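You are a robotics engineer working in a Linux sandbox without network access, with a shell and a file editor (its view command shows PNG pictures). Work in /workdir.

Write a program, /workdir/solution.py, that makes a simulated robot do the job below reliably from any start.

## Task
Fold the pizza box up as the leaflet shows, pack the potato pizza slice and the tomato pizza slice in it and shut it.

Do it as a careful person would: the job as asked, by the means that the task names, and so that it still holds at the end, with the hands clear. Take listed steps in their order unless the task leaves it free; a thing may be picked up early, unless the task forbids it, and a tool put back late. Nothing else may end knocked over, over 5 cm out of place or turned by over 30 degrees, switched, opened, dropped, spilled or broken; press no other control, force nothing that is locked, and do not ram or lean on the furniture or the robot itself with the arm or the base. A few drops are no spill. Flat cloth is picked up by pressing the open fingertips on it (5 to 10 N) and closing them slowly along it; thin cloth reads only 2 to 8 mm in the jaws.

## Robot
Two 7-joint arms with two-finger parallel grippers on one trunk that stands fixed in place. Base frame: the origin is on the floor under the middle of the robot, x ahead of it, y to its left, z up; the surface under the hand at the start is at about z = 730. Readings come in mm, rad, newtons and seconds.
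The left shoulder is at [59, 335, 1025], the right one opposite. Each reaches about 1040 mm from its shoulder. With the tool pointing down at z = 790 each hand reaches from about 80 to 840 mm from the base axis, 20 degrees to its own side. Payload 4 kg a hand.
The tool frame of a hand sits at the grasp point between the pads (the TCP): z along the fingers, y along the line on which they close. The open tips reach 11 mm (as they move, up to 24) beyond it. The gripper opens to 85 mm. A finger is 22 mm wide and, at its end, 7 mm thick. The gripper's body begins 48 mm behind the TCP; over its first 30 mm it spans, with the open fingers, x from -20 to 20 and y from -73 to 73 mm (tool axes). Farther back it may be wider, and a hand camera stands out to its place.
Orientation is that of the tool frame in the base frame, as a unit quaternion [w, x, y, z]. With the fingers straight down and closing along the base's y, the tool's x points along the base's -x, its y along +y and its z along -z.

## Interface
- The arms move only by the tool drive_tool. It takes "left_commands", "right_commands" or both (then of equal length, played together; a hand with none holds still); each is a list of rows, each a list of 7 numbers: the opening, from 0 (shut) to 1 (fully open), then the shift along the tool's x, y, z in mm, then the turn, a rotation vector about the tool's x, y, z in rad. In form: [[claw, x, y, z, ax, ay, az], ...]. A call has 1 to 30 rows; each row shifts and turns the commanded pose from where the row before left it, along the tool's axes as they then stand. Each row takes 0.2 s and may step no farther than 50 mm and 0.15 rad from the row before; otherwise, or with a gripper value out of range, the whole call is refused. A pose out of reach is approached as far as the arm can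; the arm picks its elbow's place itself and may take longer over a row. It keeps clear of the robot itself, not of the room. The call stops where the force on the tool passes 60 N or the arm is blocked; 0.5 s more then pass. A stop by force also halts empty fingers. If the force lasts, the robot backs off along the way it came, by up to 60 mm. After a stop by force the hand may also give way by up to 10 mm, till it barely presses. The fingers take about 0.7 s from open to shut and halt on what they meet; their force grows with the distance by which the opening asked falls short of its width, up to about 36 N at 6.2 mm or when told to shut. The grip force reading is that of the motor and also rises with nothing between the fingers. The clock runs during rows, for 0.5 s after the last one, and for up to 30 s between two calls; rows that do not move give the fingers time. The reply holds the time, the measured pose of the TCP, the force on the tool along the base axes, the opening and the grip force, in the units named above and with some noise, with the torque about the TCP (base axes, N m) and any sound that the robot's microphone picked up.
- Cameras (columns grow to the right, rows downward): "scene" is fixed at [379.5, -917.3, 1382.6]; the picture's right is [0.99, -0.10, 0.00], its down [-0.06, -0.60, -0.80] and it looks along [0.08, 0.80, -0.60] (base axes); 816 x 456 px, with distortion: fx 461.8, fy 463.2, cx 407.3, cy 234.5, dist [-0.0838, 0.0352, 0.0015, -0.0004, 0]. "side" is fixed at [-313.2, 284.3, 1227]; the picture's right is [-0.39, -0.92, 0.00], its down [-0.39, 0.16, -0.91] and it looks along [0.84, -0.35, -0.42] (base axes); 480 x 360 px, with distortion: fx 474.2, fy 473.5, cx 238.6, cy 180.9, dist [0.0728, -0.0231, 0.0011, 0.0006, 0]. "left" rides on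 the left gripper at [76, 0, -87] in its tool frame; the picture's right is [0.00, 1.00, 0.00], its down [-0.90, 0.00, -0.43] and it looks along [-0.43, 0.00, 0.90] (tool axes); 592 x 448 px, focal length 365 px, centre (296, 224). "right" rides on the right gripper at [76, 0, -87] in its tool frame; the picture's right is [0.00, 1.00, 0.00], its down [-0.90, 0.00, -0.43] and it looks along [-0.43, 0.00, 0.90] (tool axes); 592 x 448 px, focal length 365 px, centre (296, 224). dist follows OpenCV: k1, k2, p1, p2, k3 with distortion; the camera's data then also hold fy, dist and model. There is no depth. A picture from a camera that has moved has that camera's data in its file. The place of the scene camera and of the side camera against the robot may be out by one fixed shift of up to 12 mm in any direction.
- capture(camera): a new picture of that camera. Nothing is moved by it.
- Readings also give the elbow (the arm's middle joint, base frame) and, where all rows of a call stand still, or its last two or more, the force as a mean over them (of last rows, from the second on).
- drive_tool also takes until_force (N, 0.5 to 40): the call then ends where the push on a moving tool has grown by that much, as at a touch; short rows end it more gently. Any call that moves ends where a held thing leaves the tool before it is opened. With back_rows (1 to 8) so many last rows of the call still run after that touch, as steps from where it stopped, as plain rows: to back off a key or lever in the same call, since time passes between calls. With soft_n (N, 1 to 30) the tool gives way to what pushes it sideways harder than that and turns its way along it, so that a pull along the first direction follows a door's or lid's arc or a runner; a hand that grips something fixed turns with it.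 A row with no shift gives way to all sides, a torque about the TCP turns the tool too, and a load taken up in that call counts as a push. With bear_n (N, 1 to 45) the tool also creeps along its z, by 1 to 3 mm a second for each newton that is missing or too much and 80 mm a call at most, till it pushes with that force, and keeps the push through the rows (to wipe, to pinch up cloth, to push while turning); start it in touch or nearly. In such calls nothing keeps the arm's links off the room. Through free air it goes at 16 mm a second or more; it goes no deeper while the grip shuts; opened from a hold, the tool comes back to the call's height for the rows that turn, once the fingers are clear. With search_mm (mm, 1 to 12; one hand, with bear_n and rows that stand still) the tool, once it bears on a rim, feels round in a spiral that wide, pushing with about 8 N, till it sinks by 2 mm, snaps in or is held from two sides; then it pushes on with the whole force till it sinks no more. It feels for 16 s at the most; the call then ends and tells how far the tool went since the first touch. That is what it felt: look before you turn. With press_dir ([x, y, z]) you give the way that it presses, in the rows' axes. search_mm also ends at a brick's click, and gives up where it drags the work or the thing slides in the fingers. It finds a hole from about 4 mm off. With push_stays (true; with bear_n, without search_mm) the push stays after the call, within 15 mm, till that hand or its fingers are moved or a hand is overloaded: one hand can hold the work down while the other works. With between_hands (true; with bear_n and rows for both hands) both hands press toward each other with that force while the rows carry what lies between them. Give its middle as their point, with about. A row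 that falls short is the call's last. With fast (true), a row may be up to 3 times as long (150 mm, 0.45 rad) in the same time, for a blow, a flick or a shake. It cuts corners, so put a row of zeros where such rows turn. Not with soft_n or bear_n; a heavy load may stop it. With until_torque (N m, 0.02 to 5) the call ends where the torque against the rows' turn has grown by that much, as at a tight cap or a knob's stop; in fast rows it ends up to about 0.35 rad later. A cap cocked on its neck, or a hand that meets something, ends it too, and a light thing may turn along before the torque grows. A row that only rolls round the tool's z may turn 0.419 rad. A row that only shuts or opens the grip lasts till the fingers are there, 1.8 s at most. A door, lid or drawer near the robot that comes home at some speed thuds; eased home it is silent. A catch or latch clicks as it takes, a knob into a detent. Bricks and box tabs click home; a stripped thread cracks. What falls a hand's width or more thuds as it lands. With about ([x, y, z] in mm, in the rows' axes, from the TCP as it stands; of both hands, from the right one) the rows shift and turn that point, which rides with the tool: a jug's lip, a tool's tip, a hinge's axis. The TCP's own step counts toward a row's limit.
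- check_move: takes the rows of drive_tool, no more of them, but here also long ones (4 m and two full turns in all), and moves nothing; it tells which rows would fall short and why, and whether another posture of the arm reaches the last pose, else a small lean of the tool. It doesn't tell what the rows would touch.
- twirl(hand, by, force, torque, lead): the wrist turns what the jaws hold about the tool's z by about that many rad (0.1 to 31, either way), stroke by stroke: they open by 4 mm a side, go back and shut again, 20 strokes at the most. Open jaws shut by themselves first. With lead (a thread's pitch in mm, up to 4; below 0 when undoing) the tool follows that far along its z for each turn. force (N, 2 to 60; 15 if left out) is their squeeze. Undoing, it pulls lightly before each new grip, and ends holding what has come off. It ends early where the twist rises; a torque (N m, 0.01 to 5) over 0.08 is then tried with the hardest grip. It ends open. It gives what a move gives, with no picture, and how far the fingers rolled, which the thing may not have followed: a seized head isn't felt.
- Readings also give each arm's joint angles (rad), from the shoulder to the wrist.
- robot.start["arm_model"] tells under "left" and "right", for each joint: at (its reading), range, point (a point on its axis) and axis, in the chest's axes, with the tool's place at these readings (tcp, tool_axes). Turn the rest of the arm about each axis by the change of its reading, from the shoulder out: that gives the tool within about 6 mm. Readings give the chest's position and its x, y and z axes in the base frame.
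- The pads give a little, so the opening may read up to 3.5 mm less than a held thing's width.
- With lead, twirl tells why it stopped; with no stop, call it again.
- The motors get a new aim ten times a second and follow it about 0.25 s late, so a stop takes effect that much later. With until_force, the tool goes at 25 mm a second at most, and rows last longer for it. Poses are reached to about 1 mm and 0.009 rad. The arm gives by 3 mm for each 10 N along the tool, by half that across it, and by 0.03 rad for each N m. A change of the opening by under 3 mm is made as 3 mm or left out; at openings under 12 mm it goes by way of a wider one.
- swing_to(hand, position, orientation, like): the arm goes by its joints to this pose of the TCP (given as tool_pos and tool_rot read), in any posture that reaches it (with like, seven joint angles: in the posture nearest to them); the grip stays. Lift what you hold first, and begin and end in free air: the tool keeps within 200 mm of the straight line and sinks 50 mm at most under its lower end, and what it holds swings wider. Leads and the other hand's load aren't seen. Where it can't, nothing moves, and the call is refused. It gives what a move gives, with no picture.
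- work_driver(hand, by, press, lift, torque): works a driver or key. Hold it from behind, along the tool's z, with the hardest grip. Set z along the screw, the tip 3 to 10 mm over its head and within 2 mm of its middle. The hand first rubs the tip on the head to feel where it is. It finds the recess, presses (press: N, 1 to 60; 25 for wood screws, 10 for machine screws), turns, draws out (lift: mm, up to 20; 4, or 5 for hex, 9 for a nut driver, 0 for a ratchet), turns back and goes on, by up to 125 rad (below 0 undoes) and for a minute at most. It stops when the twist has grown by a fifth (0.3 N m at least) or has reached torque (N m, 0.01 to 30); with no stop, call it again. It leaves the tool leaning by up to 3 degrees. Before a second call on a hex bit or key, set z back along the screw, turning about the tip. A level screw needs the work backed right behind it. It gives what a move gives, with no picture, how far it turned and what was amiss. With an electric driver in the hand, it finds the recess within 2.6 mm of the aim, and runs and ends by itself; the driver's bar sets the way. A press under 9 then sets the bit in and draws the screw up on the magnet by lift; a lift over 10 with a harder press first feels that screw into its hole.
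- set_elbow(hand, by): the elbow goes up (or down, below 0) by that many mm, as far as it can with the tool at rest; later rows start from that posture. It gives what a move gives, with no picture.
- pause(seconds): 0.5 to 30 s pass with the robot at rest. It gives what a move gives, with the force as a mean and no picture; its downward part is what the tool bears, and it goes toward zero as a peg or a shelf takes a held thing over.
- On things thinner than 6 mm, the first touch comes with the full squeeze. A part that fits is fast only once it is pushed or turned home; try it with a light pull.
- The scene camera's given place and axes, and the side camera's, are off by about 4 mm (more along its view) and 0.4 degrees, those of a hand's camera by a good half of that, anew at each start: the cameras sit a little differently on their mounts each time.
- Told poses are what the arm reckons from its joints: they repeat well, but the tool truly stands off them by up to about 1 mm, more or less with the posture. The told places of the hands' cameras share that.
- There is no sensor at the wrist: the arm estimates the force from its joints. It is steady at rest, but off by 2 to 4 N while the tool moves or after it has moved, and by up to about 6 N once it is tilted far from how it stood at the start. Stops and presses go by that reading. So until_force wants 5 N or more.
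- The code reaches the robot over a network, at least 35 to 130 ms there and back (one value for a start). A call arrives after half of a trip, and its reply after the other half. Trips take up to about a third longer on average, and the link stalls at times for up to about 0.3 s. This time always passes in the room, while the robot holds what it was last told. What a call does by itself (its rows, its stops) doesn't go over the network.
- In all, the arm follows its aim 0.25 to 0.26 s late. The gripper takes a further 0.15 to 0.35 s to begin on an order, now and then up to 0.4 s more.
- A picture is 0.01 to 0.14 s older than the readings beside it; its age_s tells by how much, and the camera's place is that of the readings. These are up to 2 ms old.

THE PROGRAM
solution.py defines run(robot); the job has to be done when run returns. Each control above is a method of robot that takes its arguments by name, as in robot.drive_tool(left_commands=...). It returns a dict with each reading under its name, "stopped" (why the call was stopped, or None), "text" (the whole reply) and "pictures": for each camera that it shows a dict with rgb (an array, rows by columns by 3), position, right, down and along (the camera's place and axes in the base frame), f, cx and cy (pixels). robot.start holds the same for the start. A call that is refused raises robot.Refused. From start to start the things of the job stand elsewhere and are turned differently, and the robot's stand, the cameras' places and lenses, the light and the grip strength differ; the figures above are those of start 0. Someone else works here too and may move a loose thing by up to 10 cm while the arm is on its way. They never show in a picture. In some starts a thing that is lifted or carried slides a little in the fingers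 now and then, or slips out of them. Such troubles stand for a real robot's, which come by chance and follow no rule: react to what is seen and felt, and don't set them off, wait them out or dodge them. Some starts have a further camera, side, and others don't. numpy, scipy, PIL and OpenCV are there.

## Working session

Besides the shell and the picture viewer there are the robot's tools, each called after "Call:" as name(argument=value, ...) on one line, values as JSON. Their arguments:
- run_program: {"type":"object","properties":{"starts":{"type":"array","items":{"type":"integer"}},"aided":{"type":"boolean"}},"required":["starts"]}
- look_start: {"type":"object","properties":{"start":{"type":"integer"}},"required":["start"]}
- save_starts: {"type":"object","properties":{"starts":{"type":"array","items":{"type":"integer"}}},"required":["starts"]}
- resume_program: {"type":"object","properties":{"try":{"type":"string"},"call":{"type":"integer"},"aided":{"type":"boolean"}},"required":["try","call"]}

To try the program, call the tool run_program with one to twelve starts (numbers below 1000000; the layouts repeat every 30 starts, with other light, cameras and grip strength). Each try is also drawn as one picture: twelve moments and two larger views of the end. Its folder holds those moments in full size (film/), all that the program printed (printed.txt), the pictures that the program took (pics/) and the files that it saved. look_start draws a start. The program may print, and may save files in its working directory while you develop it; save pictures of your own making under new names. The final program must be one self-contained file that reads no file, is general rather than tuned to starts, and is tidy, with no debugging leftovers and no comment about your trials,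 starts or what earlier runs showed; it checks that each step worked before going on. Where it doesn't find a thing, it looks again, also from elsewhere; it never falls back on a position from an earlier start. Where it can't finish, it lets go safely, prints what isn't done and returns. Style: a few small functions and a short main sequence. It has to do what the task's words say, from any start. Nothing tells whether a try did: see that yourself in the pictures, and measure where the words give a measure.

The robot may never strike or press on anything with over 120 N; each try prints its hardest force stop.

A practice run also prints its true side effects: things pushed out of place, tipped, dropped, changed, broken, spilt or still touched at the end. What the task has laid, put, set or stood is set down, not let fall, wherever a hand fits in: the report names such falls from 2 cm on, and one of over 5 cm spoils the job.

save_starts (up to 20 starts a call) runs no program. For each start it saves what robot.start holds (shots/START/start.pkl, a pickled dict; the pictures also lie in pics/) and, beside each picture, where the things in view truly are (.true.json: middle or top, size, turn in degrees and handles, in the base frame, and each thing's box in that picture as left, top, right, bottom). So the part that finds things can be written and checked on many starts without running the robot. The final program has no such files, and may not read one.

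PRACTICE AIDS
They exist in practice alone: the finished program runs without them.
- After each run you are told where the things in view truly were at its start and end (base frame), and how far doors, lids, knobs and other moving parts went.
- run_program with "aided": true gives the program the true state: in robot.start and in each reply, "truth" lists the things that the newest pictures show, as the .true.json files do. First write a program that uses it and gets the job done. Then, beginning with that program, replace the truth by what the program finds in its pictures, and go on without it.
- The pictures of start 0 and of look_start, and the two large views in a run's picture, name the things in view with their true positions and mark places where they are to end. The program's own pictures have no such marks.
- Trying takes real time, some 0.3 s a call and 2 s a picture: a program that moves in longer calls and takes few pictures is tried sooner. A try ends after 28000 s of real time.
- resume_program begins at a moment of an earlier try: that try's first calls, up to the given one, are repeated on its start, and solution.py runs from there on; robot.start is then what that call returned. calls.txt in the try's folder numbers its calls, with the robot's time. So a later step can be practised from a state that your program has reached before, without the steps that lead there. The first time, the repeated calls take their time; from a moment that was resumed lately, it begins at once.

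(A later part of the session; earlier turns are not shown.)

View /workdir/pack102.png

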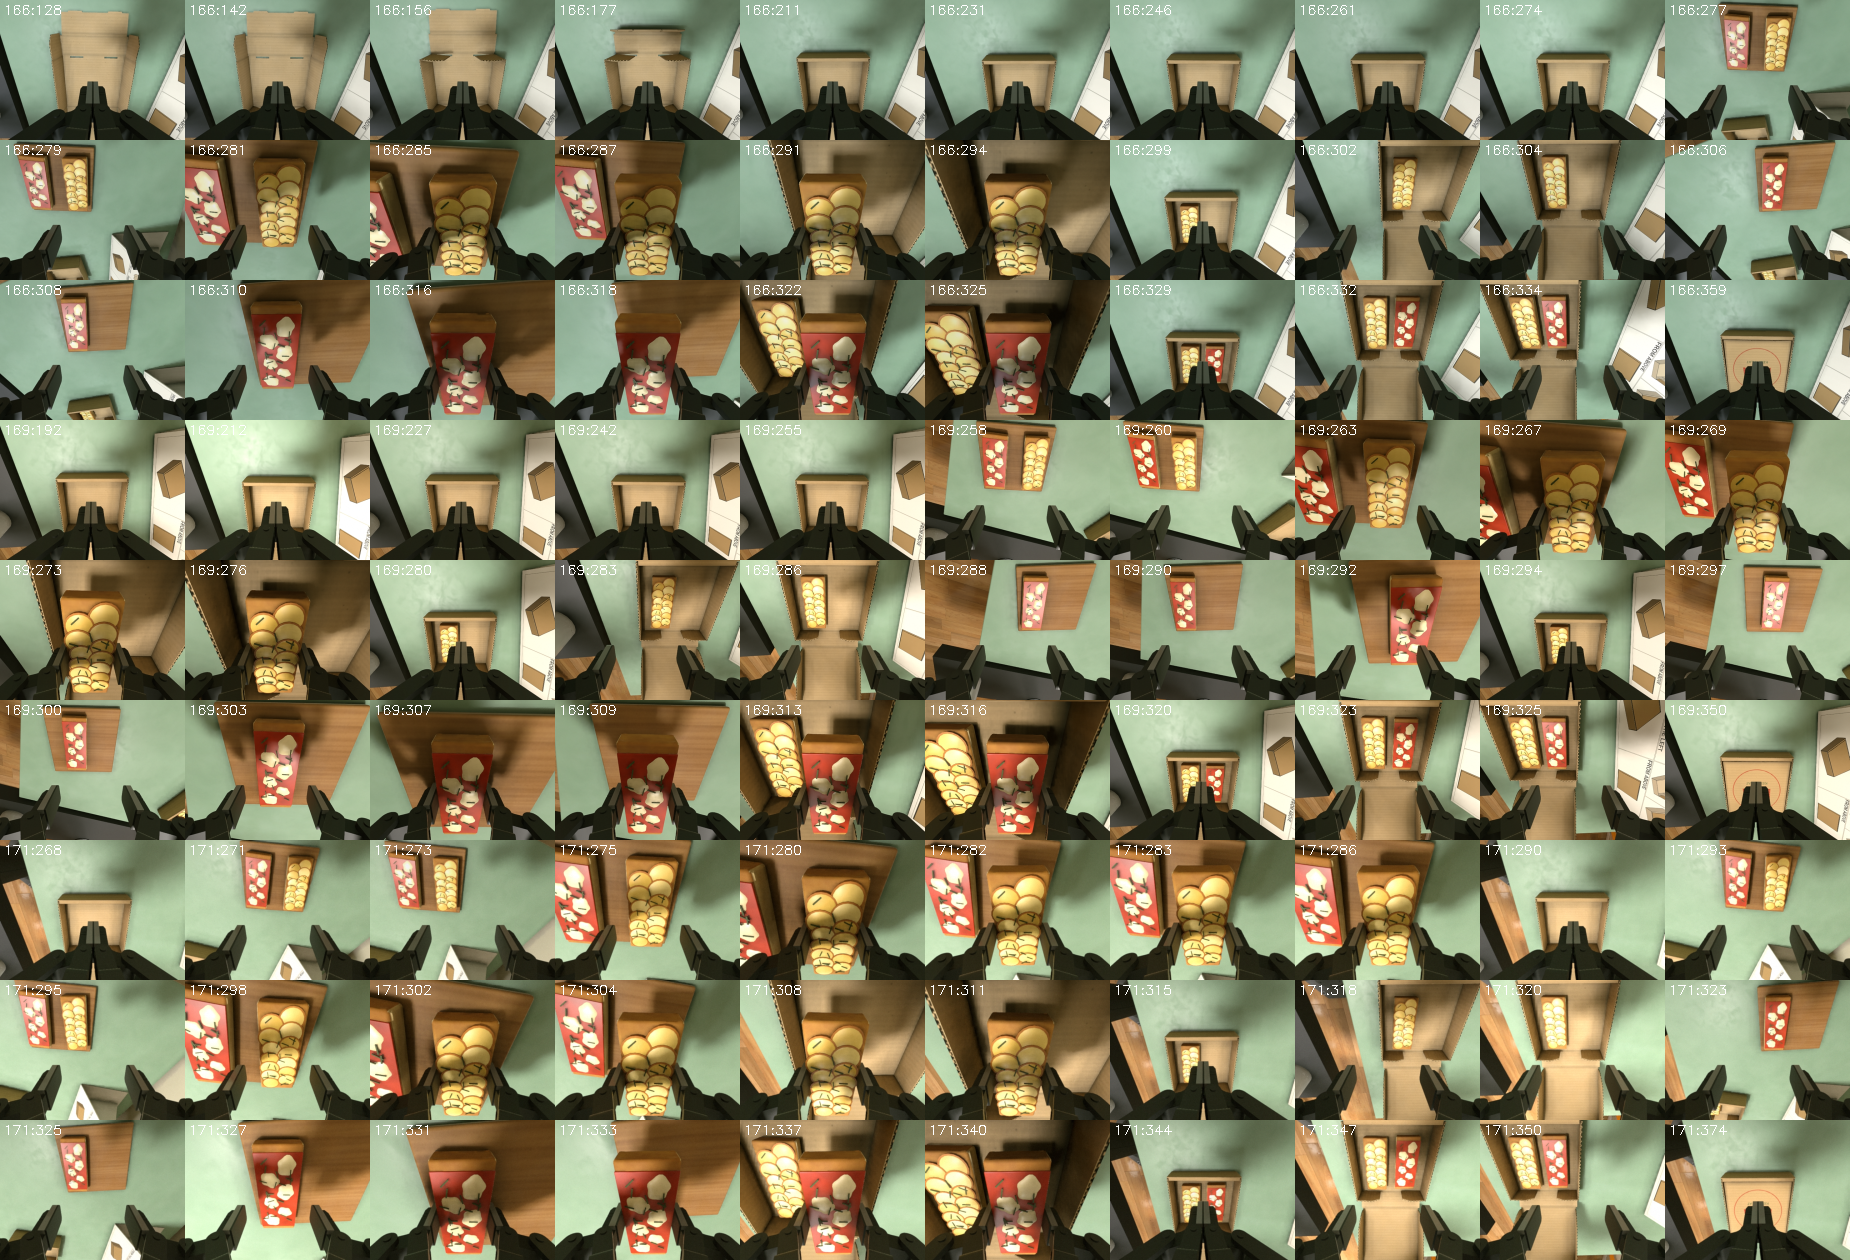

